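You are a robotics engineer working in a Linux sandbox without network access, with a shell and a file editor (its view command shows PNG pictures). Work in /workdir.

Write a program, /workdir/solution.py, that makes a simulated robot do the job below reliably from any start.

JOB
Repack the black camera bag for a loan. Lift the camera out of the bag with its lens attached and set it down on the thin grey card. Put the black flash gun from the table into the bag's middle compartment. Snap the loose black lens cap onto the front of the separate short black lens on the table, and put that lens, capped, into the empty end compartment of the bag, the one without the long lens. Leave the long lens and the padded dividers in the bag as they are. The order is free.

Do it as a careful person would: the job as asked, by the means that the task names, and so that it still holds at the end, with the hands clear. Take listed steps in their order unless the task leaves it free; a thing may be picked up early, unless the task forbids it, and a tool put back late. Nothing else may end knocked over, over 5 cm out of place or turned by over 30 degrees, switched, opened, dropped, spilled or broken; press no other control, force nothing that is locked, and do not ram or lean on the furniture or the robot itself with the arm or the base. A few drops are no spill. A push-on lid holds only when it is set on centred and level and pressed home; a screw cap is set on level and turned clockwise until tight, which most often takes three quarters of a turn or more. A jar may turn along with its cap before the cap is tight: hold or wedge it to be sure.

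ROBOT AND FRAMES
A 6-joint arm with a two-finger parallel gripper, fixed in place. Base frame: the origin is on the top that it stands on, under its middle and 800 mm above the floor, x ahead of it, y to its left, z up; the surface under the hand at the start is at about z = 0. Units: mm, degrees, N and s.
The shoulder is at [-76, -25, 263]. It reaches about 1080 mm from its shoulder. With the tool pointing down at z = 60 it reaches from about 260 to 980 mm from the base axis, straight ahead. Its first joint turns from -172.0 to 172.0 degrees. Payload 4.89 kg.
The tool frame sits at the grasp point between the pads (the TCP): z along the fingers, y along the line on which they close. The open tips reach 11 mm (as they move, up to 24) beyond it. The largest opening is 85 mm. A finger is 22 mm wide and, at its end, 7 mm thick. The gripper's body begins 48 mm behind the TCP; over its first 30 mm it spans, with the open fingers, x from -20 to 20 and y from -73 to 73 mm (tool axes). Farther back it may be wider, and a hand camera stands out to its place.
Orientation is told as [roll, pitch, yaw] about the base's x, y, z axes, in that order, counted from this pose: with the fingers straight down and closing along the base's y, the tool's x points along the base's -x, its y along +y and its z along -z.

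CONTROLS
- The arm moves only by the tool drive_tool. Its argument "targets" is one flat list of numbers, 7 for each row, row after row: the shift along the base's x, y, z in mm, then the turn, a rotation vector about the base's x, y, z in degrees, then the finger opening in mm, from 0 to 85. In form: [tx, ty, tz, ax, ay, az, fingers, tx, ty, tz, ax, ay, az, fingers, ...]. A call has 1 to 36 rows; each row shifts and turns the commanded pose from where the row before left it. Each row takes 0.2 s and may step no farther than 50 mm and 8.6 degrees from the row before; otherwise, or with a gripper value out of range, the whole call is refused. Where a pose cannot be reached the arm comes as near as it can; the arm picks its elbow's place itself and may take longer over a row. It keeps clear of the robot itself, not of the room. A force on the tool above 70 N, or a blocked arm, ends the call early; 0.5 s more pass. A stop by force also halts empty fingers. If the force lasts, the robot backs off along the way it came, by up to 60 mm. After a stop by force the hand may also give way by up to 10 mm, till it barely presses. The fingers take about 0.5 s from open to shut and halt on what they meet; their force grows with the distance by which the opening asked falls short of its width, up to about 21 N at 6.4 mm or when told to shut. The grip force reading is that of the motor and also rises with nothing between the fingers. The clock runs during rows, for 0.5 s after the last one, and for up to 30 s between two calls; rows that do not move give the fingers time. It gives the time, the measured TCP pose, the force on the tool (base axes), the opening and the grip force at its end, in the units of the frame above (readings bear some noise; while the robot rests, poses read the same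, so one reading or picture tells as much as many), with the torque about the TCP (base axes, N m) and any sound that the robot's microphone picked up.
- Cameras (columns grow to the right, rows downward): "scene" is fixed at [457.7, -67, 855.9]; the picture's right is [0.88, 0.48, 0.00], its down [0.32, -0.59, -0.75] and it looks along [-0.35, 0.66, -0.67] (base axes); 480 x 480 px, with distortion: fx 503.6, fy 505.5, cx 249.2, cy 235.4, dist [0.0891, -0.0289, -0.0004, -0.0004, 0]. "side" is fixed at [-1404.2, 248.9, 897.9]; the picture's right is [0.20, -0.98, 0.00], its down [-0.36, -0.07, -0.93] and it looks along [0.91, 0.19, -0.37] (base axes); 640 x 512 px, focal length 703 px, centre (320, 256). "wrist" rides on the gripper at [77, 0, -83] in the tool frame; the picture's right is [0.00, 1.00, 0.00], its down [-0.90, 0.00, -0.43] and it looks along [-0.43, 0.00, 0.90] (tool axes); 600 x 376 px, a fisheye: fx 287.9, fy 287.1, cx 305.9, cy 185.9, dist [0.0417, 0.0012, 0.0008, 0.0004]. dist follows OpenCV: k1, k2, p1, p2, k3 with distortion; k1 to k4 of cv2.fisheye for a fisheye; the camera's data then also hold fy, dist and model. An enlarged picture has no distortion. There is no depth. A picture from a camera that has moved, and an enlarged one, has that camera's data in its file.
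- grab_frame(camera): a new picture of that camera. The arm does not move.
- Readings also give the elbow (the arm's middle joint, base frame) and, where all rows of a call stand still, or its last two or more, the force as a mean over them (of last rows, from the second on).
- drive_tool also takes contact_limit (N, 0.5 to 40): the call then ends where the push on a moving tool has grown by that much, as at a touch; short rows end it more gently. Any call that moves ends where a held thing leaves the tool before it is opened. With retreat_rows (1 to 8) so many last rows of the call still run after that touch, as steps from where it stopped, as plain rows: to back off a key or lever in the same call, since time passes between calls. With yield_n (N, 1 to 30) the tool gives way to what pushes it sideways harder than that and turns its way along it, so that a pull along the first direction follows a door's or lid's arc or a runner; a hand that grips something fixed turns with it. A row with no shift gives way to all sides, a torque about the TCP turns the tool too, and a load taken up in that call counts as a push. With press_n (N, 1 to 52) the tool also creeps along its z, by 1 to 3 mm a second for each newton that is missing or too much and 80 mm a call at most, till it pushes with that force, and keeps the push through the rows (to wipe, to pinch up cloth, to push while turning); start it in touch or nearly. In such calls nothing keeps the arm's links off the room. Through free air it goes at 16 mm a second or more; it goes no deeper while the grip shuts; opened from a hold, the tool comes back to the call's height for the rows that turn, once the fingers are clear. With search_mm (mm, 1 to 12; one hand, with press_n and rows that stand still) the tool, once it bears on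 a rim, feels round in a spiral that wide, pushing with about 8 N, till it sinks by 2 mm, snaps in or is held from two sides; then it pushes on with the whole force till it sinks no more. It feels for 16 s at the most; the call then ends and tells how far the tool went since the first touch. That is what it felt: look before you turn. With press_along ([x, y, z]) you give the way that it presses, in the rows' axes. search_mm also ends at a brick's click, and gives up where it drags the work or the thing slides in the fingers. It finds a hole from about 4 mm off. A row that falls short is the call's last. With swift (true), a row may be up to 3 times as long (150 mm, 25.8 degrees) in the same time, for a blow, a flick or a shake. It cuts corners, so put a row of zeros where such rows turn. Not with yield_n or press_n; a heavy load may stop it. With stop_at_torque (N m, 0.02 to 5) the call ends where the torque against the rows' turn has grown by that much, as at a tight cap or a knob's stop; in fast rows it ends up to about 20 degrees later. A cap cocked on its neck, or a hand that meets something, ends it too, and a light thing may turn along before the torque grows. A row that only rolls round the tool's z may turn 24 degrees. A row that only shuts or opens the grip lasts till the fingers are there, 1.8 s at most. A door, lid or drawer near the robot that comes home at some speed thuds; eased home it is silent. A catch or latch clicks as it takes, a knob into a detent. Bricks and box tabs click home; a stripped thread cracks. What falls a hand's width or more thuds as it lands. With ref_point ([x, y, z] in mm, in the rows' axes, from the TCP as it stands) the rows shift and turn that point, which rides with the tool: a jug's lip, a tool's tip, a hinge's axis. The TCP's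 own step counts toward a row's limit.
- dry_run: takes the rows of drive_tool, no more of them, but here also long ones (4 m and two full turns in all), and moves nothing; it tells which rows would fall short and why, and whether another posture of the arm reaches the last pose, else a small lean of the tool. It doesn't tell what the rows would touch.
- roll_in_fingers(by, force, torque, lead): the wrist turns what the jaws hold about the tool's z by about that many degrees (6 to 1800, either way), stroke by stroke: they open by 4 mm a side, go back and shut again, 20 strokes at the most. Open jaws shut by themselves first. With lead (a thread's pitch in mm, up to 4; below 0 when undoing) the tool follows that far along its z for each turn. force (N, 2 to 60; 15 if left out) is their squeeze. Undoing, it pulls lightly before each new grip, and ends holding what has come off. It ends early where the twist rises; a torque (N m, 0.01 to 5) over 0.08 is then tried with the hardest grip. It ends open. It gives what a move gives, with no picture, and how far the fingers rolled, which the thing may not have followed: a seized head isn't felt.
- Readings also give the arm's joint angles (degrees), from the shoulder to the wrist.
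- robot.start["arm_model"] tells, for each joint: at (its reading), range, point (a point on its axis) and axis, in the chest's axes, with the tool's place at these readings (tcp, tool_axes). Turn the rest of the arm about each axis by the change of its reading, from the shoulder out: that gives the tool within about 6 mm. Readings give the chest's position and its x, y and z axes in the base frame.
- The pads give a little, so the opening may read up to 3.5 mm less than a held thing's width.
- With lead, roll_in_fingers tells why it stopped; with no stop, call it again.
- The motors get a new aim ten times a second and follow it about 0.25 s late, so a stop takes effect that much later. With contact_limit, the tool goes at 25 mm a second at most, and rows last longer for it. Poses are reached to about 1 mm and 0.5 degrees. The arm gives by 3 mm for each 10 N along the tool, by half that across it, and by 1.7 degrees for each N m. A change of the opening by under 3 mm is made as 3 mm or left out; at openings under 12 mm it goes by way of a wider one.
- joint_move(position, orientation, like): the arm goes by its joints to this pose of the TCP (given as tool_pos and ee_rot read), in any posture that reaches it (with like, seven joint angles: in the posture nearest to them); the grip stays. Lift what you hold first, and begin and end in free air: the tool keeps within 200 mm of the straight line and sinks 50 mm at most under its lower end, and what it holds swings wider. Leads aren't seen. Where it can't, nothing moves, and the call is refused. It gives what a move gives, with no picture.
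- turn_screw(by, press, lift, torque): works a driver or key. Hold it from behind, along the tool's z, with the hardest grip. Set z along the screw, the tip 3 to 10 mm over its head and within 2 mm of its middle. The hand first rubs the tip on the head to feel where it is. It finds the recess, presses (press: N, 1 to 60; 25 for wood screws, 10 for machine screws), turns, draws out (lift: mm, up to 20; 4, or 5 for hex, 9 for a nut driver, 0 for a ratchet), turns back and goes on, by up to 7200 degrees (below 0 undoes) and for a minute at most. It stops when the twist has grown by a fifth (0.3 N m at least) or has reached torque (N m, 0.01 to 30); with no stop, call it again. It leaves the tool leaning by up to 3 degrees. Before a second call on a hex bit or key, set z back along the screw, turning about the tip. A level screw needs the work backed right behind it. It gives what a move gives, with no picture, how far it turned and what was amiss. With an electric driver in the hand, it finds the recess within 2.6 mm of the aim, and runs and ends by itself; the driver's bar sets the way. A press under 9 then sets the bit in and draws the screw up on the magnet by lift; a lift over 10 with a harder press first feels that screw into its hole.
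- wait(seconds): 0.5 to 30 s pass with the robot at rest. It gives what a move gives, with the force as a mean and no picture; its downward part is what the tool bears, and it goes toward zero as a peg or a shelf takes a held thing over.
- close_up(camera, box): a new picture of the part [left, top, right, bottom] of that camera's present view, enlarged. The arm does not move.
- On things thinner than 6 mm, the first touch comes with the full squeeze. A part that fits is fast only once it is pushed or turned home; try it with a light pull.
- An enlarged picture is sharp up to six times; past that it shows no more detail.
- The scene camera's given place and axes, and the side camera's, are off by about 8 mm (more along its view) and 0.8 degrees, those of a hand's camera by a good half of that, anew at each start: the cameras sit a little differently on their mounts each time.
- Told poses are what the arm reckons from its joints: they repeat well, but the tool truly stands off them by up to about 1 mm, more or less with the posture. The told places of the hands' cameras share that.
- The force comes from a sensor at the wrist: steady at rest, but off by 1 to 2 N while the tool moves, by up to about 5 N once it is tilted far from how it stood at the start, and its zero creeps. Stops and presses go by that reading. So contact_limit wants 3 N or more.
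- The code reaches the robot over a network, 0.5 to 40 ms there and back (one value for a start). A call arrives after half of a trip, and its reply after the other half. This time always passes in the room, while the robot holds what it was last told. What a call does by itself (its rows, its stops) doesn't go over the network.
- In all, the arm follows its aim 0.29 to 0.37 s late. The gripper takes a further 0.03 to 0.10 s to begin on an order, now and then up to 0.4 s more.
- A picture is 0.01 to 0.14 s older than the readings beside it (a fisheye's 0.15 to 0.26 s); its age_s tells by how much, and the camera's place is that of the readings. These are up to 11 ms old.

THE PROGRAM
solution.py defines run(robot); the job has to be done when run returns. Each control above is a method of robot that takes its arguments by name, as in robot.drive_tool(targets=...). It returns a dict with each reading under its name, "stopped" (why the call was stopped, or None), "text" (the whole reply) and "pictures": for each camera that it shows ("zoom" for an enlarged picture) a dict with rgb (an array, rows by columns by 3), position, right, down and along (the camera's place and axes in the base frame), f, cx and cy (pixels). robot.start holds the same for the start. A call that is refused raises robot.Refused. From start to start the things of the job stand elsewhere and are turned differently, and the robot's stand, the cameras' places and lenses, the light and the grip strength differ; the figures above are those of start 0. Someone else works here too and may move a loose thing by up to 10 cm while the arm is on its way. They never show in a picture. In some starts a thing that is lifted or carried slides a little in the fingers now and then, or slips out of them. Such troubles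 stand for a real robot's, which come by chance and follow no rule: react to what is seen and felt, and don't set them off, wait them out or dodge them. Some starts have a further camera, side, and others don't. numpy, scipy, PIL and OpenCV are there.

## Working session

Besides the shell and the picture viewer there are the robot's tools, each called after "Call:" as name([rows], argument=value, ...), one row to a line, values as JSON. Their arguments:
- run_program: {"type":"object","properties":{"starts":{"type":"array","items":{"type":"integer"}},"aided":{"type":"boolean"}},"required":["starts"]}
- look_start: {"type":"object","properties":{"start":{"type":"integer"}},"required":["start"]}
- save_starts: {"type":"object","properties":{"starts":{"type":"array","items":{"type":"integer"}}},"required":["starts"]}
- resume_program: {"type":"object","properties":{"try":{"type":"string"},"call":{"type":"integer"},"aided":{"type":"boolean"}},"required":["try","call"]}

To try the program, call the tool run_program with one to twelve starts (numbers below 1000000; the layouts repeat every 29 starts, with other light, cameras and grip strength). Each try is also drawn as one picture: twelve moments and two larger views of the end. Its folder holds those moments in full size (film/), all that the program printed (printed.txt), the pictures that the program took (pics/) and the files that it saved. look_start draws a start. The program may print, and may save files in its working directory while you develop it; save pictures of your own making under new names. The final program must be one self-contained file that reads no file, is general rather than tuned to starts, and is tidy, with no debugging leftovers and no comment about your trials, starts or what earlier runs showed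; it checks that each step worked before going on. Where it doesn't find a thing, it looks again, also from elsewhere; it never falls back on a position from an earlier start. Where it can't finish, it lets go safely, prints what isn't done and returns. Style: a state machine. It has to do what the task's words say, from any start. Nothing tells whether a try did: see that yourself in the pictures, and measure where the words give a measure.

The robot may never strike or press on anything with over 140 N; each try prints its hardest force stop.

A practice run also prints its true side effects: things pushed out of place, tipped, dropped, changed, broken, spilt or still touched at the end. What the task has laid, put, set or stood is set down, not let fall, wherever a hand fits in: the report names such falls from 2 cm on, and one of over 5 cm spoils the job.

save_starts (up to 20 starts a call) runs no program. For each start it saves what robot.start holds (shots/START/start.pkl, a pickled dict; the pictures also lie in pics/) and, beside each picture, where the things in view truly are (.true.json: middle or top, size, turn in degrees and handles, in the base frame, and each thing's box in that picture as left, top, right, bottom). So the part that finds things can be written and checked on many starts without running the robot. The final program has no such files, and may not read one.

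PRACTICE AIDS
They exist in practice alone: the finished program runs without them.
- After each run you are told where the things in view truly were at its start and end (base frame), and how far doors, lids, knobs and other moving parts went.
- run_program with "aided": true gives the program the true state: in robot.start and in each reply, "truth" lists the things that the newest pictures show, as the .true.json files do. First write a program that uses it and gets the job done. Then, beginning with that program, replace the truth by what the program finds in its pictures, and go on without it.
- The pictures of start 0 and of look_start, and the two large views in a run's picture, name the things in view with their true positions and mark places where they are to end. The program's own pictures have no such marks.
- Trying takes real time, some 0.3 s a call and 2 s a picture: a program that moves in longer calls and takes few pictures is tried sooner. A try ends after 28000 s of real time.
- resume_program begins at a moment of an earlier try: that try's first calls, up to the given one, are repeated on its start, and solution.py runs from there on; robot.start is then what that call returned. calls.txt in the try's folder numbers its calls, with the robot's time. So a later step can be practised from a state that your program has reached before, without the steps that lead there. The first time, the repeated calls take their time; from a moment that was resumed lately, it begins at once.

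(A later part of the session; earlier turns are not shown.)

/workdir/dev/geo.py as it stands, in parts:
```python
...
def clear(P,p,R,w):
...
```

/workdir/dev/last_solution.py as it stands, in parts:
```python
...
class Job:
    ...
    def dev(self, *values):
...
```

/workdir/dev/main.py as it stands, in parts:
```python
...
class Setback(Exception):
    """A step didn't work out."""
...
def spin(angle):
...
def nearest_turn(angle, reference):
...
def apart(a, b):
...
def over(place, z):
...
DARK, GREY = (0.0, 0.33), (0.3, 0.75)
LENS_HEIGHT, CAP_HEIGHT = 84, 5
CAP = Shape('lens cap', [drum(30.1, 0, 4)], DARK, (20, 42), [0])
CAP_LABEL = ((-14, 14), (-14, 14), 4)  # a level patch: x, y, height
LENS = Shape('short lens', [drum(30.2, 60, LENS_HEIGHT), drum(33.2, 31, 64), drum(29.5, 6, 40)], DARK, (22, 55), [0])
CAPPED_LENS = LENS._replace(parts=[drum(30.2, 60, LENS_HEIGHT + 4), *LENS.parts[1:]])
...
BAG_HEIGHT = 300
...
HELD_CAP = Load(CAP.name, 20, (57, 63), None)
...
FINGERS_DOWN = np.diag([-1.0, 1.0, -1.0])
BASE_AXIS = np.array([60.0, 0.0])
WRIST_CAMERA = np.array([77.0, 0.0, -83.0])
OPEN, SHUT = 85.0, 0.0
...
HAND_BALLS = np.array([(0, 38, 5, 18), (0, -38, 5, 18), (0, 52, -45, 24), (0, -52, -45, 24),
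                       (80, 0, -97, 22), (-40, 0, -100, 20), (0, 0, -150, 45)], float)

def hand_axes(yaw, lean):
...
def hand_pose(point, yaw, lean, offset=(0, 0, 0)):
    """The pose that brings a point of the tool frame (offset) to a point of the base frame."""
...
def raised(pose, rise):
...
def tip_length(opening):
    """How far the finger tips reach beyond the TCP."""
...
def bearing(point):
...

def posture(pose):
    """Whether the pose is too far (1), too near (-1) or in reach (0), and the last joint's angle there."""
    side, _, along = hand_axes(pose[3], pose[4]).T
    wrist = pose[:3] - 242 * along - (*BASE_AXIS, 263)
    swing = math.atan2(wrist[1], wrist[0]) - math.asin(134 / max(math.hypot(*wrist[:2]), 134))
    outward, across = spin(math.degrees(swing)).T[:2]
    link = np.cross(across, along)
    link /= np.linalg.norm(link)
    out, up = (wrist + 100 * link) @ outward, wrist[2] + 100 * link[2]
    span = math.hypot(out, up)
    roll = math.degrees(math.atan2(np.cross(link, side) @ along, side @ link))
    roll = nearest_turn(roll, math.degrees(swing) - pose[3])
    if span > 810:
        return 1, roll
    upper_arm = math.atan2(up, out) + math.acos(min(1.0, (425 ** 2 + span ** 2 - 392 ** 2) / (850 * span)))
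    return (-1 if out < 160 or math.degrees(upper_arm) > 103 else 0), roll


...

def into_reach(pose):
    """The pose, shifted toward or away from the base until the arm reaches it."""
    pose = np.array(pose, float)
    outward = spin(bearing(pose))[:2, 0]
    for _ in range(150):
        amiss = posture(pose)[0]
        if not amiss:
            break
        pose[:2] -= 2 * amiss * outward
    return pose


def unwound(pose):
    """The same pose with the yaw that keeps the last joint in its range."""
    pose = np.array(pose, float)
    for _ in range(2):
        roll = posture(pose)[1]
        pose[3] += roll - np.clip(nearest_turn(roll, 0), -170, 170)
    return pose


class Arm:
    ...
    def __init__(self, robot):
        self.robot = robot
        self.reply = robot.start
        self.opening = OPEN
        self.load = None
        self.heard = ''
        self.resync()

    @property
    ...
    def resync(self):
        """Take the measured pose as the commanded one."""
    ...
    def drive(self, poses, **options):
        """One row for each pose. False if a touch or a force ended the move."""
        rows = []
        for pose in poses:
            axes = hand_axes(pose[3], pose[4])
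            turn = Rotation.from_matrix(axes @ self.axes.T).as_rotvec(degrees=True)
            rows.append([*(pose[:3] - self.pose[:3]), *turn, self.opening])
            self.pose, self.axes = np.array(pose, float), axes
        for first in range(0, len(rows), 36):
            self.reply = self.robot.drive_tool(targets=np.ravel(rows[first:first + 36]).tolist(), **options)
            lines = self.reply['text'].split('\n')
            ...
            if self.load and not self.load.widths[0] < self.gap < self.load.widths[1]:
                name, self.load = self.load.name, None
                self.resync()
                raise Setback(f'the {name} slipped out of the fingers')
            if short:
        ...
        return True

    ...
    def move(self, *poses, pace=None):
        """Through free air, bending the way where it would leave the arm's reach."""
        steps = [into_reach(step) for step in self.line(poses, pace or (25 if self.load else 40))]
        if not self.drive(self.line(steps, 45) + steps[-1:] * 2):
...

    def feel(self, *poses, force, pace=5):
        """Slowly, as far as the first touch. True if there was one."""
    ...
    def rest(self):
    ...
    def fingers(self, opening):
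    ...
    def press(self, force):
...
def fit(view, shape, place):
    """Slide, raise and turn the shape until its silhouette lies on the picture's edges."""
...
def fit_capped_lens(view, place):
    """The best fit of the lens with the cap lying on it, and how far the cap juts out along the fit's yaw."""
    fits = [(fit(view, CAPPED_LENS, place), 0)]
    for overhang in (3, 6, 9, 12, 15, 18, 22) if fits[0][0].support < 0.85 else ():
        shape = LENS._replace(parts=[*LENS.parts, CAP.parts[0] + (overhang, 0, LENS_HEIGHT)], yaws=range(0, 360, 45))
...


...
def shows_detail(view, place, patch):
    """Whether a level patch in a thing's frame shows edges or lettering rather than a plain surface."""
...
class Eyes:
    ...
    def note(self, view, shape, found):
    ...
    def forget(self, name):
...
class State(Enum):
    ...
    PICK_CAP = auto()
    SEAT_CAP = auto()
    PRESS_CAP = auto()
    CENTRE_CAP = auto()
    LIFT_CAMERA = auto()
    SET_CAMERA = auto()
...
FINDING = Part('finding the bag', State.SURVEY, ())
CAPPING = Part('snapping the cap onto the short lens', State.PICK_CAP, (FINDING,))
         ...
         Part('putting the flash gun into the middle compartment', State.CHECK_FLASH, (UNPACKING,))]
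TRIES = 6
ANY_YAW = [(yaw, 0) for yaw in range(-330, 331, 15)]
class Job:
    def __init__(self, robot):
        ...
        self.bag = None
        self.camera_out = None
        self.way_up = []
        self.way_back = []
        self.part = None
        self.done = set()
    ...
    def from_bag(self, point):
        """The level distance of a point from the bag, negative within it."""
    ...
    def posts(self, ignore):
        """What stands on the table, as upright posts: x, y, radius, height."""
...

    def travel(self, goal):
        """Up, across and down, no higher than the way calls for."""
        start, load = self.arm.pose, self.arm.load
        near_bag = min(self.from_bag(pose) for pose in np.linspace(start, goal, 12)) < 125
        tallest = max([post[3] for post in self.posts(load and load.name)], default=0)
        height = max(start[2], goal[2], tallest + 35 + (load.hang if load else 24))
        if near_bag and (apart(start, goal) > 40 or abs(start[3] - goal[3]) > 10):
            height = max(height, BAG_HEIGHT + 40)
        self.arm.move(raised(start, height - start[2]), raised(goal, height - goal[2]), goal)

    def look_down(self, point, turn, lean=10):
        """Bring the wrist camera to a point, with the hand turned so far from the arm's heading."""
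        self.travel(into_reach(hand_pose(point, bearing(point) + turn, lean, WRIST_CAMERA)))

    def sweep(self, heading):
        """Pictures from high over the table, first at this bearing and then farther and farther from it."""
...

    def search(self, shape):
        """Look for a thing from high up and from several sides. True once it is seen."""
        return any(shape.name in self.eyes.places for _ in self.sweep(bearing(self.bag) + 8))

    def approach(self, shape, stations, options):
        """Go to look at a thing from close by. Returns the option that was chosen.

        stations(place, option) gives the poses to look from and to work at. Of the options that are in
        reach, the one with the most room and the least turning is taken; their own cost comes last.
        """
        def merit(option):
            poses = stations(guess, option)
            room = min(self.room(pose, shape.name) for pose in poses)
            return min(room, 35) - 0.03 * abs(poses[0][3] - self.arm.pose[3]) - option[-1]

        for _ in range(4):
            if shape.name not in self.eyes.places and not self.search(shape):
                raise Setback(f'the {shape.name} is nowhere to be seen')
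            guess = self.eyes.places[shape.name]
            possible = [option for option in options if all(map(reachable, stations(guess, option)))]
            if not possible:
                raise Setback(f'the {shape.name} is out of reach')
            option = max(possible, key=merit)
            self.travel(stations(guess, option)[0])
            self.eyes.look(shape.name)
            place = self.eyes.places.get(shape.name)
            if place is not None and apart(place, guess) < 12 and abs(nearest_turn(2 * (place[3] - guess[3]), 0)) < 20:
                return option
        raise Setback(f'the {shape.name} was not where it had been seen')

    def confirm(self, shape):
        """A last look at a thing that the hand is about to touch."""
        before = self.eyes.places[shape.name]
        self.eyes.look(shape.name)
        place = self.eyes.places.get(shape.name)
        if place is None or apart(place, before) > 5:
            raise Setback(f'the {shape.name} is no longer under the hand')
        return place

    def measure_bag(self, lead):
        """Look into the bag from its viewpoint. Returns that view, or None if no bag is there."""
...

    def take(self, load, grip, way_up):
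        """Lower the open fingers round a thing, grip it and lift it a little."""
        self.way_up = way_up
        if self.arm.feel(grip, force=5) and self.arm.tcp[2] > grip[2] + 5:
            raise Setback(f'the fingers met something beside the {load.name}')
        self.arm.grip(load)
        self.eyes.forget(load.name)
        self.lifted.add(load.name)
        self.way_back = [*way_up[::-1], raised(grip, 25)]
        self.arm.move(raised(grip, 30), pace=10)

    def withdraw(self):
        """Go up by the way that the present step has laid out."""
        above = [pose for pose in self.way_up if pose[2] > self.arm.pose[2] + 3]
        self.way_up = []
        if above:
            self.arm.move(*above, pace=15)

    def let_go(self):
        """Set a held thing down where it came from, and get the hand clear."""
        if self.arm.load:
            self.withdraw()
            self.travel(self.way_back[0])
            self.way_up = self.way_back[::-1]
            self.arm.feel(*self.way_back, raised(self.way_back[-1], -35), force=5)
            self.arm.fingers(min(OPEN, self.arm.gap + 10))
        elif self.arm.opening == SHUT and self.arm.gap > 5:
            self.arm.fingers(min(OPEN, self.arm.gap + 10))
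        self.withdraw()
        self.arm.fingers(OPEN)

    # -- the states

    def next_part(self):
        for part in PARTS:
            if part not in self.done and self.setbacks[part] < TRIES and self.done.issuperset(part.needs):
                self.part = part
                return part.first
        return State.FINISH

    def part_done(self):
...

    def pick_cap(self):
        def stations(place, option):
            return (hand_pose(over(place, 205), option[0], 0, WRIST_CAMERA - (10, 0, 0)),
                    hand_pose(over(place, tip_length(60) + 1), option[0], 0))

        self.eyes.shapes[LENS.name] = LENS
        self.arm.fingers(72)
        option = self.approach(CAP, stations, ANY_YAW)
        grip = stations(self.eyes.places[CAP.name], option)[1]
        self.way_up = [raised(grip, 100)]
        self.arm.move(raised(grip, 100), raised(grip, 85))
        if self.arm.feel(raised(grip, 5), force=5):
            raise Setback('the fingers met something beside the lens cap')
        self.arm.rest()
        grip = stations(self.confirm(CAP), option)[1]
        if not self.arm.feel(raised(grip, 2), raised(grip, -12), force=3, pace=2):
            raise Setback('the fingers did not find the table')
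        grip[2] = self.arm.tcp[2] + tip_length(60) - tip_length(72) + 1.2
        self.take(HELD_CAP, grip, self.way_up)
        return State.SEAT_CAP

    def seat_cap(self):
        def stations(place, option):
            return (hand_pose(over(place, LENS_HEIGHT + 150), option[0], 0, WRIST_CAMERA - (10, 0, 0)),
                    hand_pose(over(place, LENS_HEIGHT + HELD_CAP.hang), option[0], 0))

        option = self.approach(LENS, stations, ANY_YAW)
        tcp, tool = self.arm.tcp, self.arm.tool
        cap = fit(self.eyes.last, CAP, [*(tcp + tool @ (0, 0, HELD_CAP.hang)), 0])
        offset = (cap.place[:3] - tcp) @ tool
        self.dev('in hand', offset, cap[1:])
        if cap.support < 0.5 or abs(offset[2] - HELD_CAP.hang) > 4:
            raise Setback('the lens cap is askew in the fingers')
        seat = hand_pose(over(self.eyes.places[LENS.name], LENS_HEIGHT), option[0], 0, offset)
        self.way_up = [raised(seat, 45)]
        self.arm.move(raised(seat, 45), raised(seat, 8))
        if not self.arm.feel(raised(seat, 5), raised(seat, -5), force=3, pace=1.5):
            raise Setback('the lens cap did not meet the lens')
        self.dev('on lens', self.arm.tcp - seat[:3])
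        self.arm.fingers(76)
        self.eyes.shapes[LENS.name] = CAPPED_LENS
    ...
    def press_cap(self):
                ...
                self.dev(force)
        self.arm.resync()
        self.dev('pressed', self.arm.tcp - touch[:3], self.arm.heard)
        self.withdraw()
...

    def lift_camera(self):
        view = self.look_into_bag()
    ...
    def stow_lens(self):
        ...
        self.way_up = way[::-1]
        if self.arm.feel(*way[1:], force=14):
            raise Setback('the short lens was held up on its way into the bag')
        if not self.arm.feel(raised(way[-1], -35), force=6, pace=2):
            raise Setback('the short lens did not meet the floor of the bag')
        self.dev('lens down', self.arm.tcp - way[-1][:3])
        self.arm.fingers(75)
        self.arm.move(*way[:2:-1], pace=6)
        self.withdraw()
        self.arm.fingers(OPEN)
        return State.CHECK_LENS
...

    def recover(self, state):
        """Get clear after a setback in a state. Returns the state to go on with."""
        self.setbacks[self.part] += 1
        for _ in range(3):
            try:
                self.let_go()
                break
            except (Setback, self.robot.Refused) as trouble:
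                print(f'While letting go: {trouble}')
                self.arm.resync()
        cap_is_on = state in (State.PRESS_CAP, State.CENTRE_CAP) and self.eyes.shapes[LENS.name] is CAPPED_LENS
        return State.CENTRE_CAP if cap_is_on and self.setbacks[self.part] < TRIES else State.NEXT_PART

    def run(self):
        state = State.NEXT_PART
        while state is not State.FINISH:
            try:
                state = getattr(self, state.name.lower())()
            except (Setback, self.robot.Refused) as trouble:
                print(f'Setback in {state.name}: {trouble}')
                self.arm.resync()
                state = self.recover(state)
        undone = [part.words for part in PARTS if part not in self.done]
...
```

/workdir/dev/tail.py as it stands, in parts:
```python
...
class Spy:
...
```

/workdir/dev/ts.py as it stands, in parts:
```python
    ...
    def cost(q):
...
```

```bash
cd /workdir && python3 - <<'EOF'
s=open('dev/main.py').read()
def rep(a,b,n=1):
    global s
    assert s.count(a)==n,(a,s.count(a))
    s=s.replace(a,b)
def between(a,b,new):
    global s
    i=s.index(a); j=s.index(b,i); s=s[:i]+new+s[j:]
rep("fits[0][0].support < 0.85","fits[0][0].support < 0.8")
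rep("(80, 0, -97, 22), (-40, 0, -100, 20), (0, 0, -150, 45)], float)","(80, 0, -97, 22), (-40, 0, -100, 20), (0, 0, -150, 45), (0, 0, -242, 55)], float)")
between("def posture(pose):","def into_reach(",'''def round_base(start, goal):
    """Poses from one to another, on an arc round the robot's base where a straight line would cut it close."""
    count = 2 + int(abs(bearing(goal) - bearing(start)) / 50)
    way = np.linspace(start, goal, count)
    polar = np.linspace(*((bearing(pose), apart(pose, BASE_AXIS)) for pose in (start, goal)), count)
    way[:, :2] = [BASE_AXIS + radius * spin(angle)[:2, 0] for angle, radius in polar]
    return way


# amiss: too far (1), too near (-1) or in reach (0); roll: the last joint's angle; height: that of the forearm's end.
Posture = namedtuple('Posture', 'amiss roll height')


def posture(pose):
    side, _, along = hand_axes(pose[3], pose[4]).T
    wrist = pose[:3] - 242 * along - (*BASE_AXIS, SHOULDER_HEIGHT)
    swing = math.atan2(wrist[1], wrist[0]) - math.asin(134 / max(math.hypot(*wrist[:2]), 134))
    outward, across = spin(math.degrees(swing)).T[:2]
    link = np.cross(across, along)
    link /= np.linalg.norm(link)
    out, up = (wrist + 100 * link) @ outward, wrist[2] + 100 * link[2]
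    span = math.hypot(out, up)
    roll = math.degrees(math.atan2(np.cross(link, side) @ along, side @ link))
    upper_arm = math.atan2(up, out) + math.acos(min(1.0, (425 ** 2 + span ** 2 - 392 ** 2) / (850 * span)))
    amiss = 1 if span > 810 else -1 if out < 160 or math.degrees(upper_arm) > 103 else 0
    return Posture(amiss, nearest_turn(roll, math.degrees(swing) - pose[3]), SHOULDER_HEIGHT + up)


def reachable(pose):
    amiss, roll, height = posture(pose)
    return not amiss and abs(roll) < 171 and height > 130


''')
rep("amiss = posture(pose)[0]","amiss = posture(pose).amiss")
rep("roll = posture(pose)[1]","roll = posture(pose).roll")
rep("BASE_AXIS = np.array([60.0, 0.0])\n","BASE_AXIS, SHOULDER_HEIGHT = np.array([60.0, 0.0]), 263\n")
rep("pace or (25 if self.load else 40)","pace or (35 if self.load else 40)")
rep("""    SEAT_CAP = auto()
    PRESS_CAP = auto()
    CENTRE_CAP = auto()
""","""    FLIP_CAP = auto()
    SEAT_CAP = auto()
    CHECK_CAP = auto()
    CENTRE_CAP = auto()
    PRESS_CAP = auto()
""")
rep("TRIES = 6","TRIES = 8")
rep("""        self.camera_out = None
""","""        self.camera_out = None
        self.cap_top = None
        self.overhang = 0
""")
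between("    def travel(self, goal):","    def look_down(",'''    def travel(self, goal):
        """Up, across and down, no higher than the way calls for."""
        start, load = self.arm.pose, self.arm.load
        way = round_base(start, goal)
        near_bag = min(self.from_bag(pose) for leg in np.linspace(way[:-1], way[1:], 12) for pose in leg) < 125
        tallest = max([post[3] for post in self.posts(load and load.name)], default=0)
        height = max(start[2], goal[2], tallest + 35 + (load.hang if load else 24))
        if near_bag and (apart(start, goal) > 40 or abs(start[3] - goal[3]) > 10):
            height = max(height, BAG_HEIGHT + 40)
        way[:, 2] = height
        self.arm.move(*way, goal)

''')
between("    def search(self, shape):","    def confirm(",'''    def search(self, shape):
        """Look for a thing where it last was, then from high up and from several sides. True once it is seen."""
        if shape.name in self.eyes.last_known:
            point = over(self.eyes.last_known[shape.name], 450)
            self.travel(into_reach(unwound(hand_pose(point, self.arm.pose[3], 15, WRIST_CAMERA))))
            self.eyes.look()
        return shape.name in self.eyes.places or any(shape.name in self.eyes.places
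                                                     for _ in self.sweep(bearing(self.bag) + 8))

    def choose(self, shape, place, stations, options, least_room=-30):
        """Of the options for working at a thing, the one with the most room and the least turning.

        stations(place, option) gives the poses to look from and to work at. An option's last entry is its own cost.
        """
        merits = {}
        for option in options:
            poses = stations(place, option)
            if all(map(reachable, poses)):
                room = min(self.room(pose, shape.name) for pose in poses)
                if room > least_room:
                    merits[option] = min(room, 35) - 0.03 * abs(poses[0][3] - self.arm.pose[3]) - option[-1]
        if not merits:
            raise Setback(f'the hand cannot get at the {shape.name}')
        return max(merits, key=merits.get)

    def approach(self, shape, stations, options, **demands):
        """Go to look at a thing from close by. Returns the option that was chosen."""
        for _ in range(4):
            if shape.name not in self.eyes.places and not self.search(shape):
                raise Setback(f'the {shape.name} is nowhere to be seen')
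            guess = self.eyes.places[shape.name]
            option = self.choose(shape, guess, stations, options, **demands)
            self.travel(stations(guess, option)[0])
            self.eyes.look(shape.name)
            place = self.eyes.places.get(shape.name)
            if place is not None and apart(place, guess) < 12 and abs(nearest_turn(2 * (place[3] - guess[3]), 0)) < 20:
                return option
        raise Setback(f'the {shape.name} was not where it had been seen')

''')
between("    def take(self, load","    # -- the states",'''    def take(self, load, grip, way_up):
        """Lower the open fingers round a thing, grip it and lift it a little."""
        self.way_up = way_up
        if self.arm.feel(grip, force=5) and self.arm.tcp[2] > grip[2] + 5:
            raise Setback(f'the fingers met something beside the {load.name}')
        self.arm.grip(load)
        self.eyes.forget(load.name)
        self.lifted.add(load.name)
        self.way_back = [*way_up[::-1], raised(grip, -10)]
        width = self.arm.gap
        self.arm.move(raised(grip, 30), pace=10)
        if abs(self.arm.gap - width) > 3:
            raise Setback(f'the {load.name} slid in the fingers')

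    def feel_table(self, grip, opening):
        """Lower the open fingers to the table. Returns the grip at the height at which they clear it as they shut."""
        if not self.arm.feel(raised(grip, 2), raised(grip, -12), force=3, pace=2):
            raise Setback('the fingers did not find the table')
        growth = (tip_length(opening) - tip_length(self.arm.gap)) * math.cos(math.radians(grip[4]))
        return raised(grip, self.arm.tcp[2] + growth + 1.2 - grip[2])

    def touch_cap(self):
        """Bring the shut fingers down on the cap where it lies on the lens."""
        self.way_up = [raised(self.cap_top, 38)]
        self.arm.fingers(SHUT)
        self.arm.move(raised(self.cap_top, 12))
        if not self.arm.feel(raised(self.cap_top, -4), force=3, pace=2):
            raise Setback('the lens cap is not on the lens')

    def withdraw(self):
        """Go up by the way that the present step has laid out."""
        above = [pose for pose in self.way_up if pose[2] > self.arm.pose[2] + 3]
        self.way_up = []
        if above:
            self.arm.move(*above, pace=20)

    def let_go(self):
        """Set a held thing down where it came from, and get the hand clear."""
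        if self.arm.load:
            if apart(self.arm.pose, self.way_back[-1]) > 15:
                self.withdraw()
                self.travel(self.way_back[0])
            self.way_up = self.way_back[::-1]
            self.arm.feel(*(pose for pose in self.way_back if pose[2] < self.arm.pose[2]), force=5)
        if self.arm.opening == SHUT and self.arm.gap > 5:
            self.arm.fingers(min(OPEN, self.arm.gap + 10))
        self.withdraw()
        self.arm.fingers(OPEN)

''')
between("    def pick_cap(self):","    def lift_camera(",'''    def pick_cap(self):
        def stations(place, option):
            return (hand_pose(over(place, 205), option[0], 0, WRIST_CAMERA - (10, 0, 0)),
                    hand_pose(over(place, 1), option[0], 0, (0, 0, tip_length(CAP_WIDTH))))

        self.eyes.shapes[LENS.name] = LENS
        self.arm.fingers(72)
        option = self.approach(CAP, stations, ANY_YAW)
        if not shows_detail(self.eyes.last, self.eyes.places[CAP.name], CAP_LABEL):
            return State.FLIP_CAP
        grip = stations(self.eyes.places[CAP.name], option)[1]
        self.way_up = [raised(grip, 100)]
        self.arm.move(raised(grip, 100), raised(grip, 85))
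        if self.arm.feel(raised(grip, 5), force=5):
            raise Setback('the fingers met something beside the lens cap')
        self.arm.rest()
        grip = stations(self.confirm(CAP), option)[1]
        self.take(HELD_CAP, self.feel_table(grip, CAP_WIDTH), self.way_up)
        return State.SEAT_CAP

    def flip_cap(self):
        """Take the cap with the hand leaning far one way, and stand it on its rim leaning the other way."""
        def stations(place, option):
            corner = (-10, 0, tip_length(CAP_WIDTH) - 1.5)
            grip, stand = (hand_pose(over(place, z), option[0], lean, corner) for z, lean in ((2.5, 60), (27, -47)))
            return raised(grip, 80), grip, stand

        self.setbacks[self.part] += 1
        option = self.approach(CAP, stations, ANY_YAW, least_room=0)
        look, grip, _ = stations(self.eyes.places[CAP.name], option)
        self.way_up = [look]
        if self.arm.feel(raised(grip, 6), force=5):
            raise Setback('the fingers met something beside the lens cap')
        self.arm.rest()
        _, grip, stand = stations(self.confirm(CAP), option)
        self.take(HELD_CAP, self.feel_table(grip, CAP_WIDTH), [look])
        self.arm.move(raised(stand, 30))
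        self.way_up = [raised(stand, 120)]
        self.arm.feel(stand, force=3, pace=3)
        self.arm.fingers(76)
        self.withdraw()
        return State.NEXT_PART

    def seat_cap(self):
        def stations(place, option):
            return (hand_pose(over(place, LENS_HEIGHT + 150), option[0], 0, WRIST_CAMERA - (10, 0, 0)),
                    hand_pose(over(place, LENS_HEIGHT + HELD_CAP.hang), option[0], 0))

        option = self.approach(LENS, stations, ANY_YAW)
        tcp, tool = self.arm.tcp, self.arm.tool
        cap = fit(self.eyes.last, CAP, [*(tcp + tool @ (0, 0, HELD_CAP.hang)), 0])
        offset = (cap.place[:3] - tcp) @ tool
        self.dev('in hand', offset, cap[1:])
        if cap.support < 0.5 or abs(offset[2] - HELD_CAP.hang) > 5:
            raise Setback('the lens cap is askew in the fingers')
        seat = hand_pose(over(self.eyes.places[LENS.name], LENS_HEIGHT), option[0], 0, offset)
        self.way_up = [raised(seat, 45)]
        self.arm.move(raised(seat, 25), raised(seat, 7))
        if not self.arm.feel(raised(seat, -5), force=3, pace=1.5):
            raise Setback('the lens cap did not meet the lens')
        self.dev('on lens', self.arm.tcp - seat[:3])
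        self.arm.fingers(76)
        self.withdraw()
        return State.CHECK_CAP

    def check_cap(self):
        """Look at the lens from close above: the cap may lie on it truly, jut out over it, or have fallen off."""
        def stations(place, option):
            top = hand_pose(over(place, LENS_HEIGHT + CAP_HEIGHT), option[0], 0, (0, 0, tip_length(SHUT)))
            return raised(top, 38), top

        self.eyes.shapes[LENS.name] = CAPPED_LENS
        guess = self.eyes.last_known[LENS.name]
        option = self.choose(LENS, guess, stations, ANY_YAW)
        self.travel(stations(guess, option)[0])
        view = self.eyes.look()
        lens, self.overhang = fit_capped_lens(view, guess)
        self.dev('overhang', self.overhang, (lens.support,))
        if CAP.name in self.eyes.places or lens.support < 0.6:
            raise Setback('the lens cap is not seen on the lens')
        self.eyes.note(view, CAPPED_LENS, lens)
        self.cap_top = stations(self.eyes.places[LENS.name], option)[1]
        self.touch_cap()
        return State.CENTRE_CAP if self.overhang > 3 else State.PRESS_CAP

    def centre_cap(self):
        """The cap is as wide as the barrel: closing the fingers on both, two ways, lines them up."""
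        def stations(place, option):
            top = np.array([*self.cap_top[:3], option[0], 0])
            return raised(top, 38), raised(top, -22)

        self.withdraw()
        self.arm.fingers(OPEN)
        lens = self.eyes.last_known[LENS.name]
        aside = np.r_[np.clip(self.overhang - 7, 0, 10) * spin(lens[3])[:, 0], 0, 0]
        self.overhang = 0
        for turn, shift in ((90, aside), (0, 0)):
            options = [(nearest_turn(lens[3], 0) + turn + 180 * half, 0) for half in range(-3, 3)]
            above, beside = stations(lens, self.choose(LENS, lens, stations, options))
            self.way_up = [above]
            self.arm.move(above + shift, raised(beside, 25) + shift)
            if self.arm.feel(beside + shift, beside, force=4, pace=3):
                raise Setback('the fingers met something beside the short lens')
            self.arm.fingers(SHUT)
            self.dev('squeeze', self.arm.gap)
            self.arm.fingers(OPEN)
            self.withdraw()
        self.cap_top[3] = above[3]
        self.touch_cap()
        return State.PRESS_CAP

    def press_cap(self):
        for force in (12, 24, 36, 50):
            if 'snap' not in self.arm.heard:
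                self.arm.press(force)
                self.dev(force)
        self.arm.resync()
        self.withdraw()
        self.arm.fingers(OPEN)
        if 'snap' not in self.arm.heard:
            raise Setback('the lens cap did not snap on')
        return self.part_done()

''')
rep("""LENS_HEIGHT, CAP_HEIGHT = 84, 5""","""LENS_HEIGHT, CAP_HEIGHT, CAP_WIDTH = 84, 5, 60""")
rep("""        if self.arm.feel(*way[1:], force=14):
            raise Setback('the short lens was held up on its way into the bag')
        if not self.arm.feel(raised(way[-1], -35), force=6, pace=2):
            raise Setback('the short lens did not meet the floor of the bag')
""","""        if self.arm.feel(*way[1:], force=14):
            if self.arm.tcp[2] > way[-1][2] + 16:
                raise Setback('the short lens was held up on its way into the bag')
        elif not self.arm.feel(raised(way[-1], -35), force=6, pace=2):
            raise Setback('the short lens did not meet the floor of the bag')
""")
rep("""        self.arm.move(*way[:2:-1], pace=6)
        self.withdraw()
""","""        self.arm.move(*(pose for pose in way[:2:-1] if pose[2] > self.arm.pose[2]), pace=6)
        self.withdraw()
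""")
between("    def recover(self, state):","    def run(self):",'''    def recover(self, state):
        """Get clear after a setback in a state. Returns the state to go on with."""
        self.setbacks[self.part] += 1
        for _ in range(3):
            try:
                self.arm.resync()
                self.let_go()
                break
            except (Setback, self.robot.Refused) as trouble:
                print(f'While letting go: {trouble}')
        if self.arm.lost:
            name, self.eyes.last_known[name] = self.arm.lost
            self.arm.lost = None
        cap_unseen = CAP.name not in self.eyes.places and CAP.name in self.lifted and LENS.name in self.eyes.last_known
        if self.part is CAPPING and self.setbacks[CAPPING] < TRIES and cap_unseen and state is not State.CHECK_CAP:
            return State.CENTRE_CAP if state is State.PRESS_CAP else State.CHECK_CAP
        return State.NEXT_PART

''')
rep("""                self.arm.resync()
                state = self.recover(state)""","""                state = self.recover(state)""")
rep("""                name, self.load = self.load.name, None
                self.resync()
                raise Setback(f'the {name} slipped out of the fingers')""","""                self.lost, self.load = (self.load.name, self.tcp), None
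                raise Setback(f'the {self.lost[0]} slipped out of the fingers')""")
rep("""        self.load = None
        self.heard = ''
""","""        self.load = None
        self.lost = None
        self.heard = ''
""")
rep("""            name, self.eyes.last_known[name] = self.arm.lost
            self.arm.lost = None
""","""            self.eyes.last_known.update([self.arm.lost])
            self.arm.lost = None
""")
open('dev/main.py','w').write(s)
EOF
cat > dev/resume_tail.py <<'EOF'
def run(robot):
    spy = Spy(robot); job = spy.job = Job(spy)
    job.eyes.mount[:] = MOUNT; job.bag = np.array(BAG, float); job.arm.opening = job.arm.gap
    for k, p in KNOWN.items(): job.eyes.places[k] = job.eyes.last_known[k] = np.array(p, float)
    job.eyes.calibrate = lambda: None
    job.done = set(DONE); 
    try: script(job)
    except Exception: print(traceback.format_exc()[-700:])
    print('heard', job.arm.heard.replace('heard: ', ' '))
    pickle.dump(spy.log, open('log.pkl', 'wb')); open('trace.txt', 'w').write('\n'.join(spy.calls)+'\n')
def steps(job, state, until):
    while state is not State.FINISH and not until():
        try: state = getattr(job, state.name.lower())()
        except (Setback, job.robot.Refused) as t: print(f'Setback in {state.name}: {t}'); state = job.recover(state)
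EOF
cat dev/main.py dev/tail.py dev/resume_tail.py > solution.py; cat >> solution.py <<'EOF'
MOUNT=[-2.1,0.2,-1.2,0,0.1,-0.1]; BAG=[825.4,386.6,0,315.4]; KNOWN={'short lens':[491,129,0,0]}; DONE=[FINDING]
def script(job):
    job.part=CAPPING; job.lifted.add(CAP.name)
    steps(job, job.recover(State.SEAT_CAP), lambda: job.part is not CAPPING or CAPPING in job.done)
EOF
python3 -c "import solution"
```

```text
(no output)
```

Call:
resume_program(try="018_start3", call=25, aided=true)

```text
start 3: the program ran to its end; ended at 90 s after 25 calls; force stops 0; side effects: none; picture: runs/019_start3/film.png
truly, at the start (base frame, mm): reflex camera middle [793.0, 416.0, 74.0], turned 176.0 degrees; grey card middle [509.0, 540.0, 1.0], turned 81.0 degrees; flash gun middle [685.0, 682.0, 30.0], turned -101.0 degrees; fixed telephoto lens middle [491.0, 129.0, 42.0], turned -78.0 degrees; right bag compartment top [739.0, 275.0, 12.0], turned -135.0 degrees; zip pull middle [696.0, 214.0, 231.0], turned -129.0 degrees; zip pull middle [783.0, 194.0, 205.0], turned -115.0 degrees; focus ring middle [491.0, 129.0, 51.0], turned to 0.0 degrees (shut 0.0, open 150.0)
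truly, at the end (base frame, mm): reflex camera middle [793.0, 416.0, 74.0], turned 176.0 degrees; grey card middle [509.0, 540.0, 1.0], turned 81.0 degrees; flash gun middle [685.0, 682.0, 30.0], turned -101.0 degrees; fixed telephoto lens middle [491.0, 130.0, 42.0], turned -78.0 degrees; right bag compartment top [739.0, 275.0, 12.0], turned -135.0 degrees; fifty-five millimetre lens cap middle [491.0, 130.0, 87.0], turned -132.0 degrees; focus ring middle [491.0, 130.0, 51.0], turned to 0.0 degrees (shut 0.0, open 150.0); fixed telephoto aperture ring middle [491.0, 130.0, 13.0], turned to 0.0 degrees (shut 0.0, open 45.0); zip pull middle [637.0, 226.0, 49.0], turned -136.0 degrees; zip pull middle [696.0, 214.0, 231.0], turned -129.0 degrees; zip pull middle [624.0, 324.0, 60.0], turned 146.0 degrees; zip pull middle [783.0, 194.0, 205.0], turned -115.0 degrees; camera battery middle [374.0, -129.0, 7.0], turned -127.0 degrees; right divider tab middle [736.0, 399.0, 76.0], turned to 0.0 degrees (shut -70.0, open 70.0); right padded divider middle [801.0, 343.0, 78.0], turned -135.0 degrees; battery door middle [765.0, 386.0, 115.0], turned to 0.0 degrees (shut 0.0, open 110.0)
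truly, parts that move: focus ring turns from 0 (shut) to 150 (open) degrees: 0 at the start, 0 to 0 on the way, 0 at the end; card door turns from 0 (shut) to 120 (open) degrees: -0 at the start, -0 to -0 on the way, -0 at the end; battery door turns from 0 (shut) to 110 (open) degrees: 0 at the start, 0 to 0 on the way, 0 at the end; camera power switch turns from 0 (shut) to 35 (open) degrees: 0 at the start, 0 to 0 on the way, 0 at the end; mode dial turns from 0 (shut) to 180 (open) degrees: 0 at the start, 0 to 0 on the way, 0 at the end; right divider tab turns from -70 (shut) to 70 (open) degrees: 0 at the start, 0 to 0 on the way, 0 at the end; fixed telephoto aperture ring turns from 0 (shut) to 45 (open) degrees: 0 at the start, 0 to 0 on the way, 0 at the end
overhang 12 [0.86]; squeeze 59.7; squeeze 59.7; 12; 24; heard  snap
```

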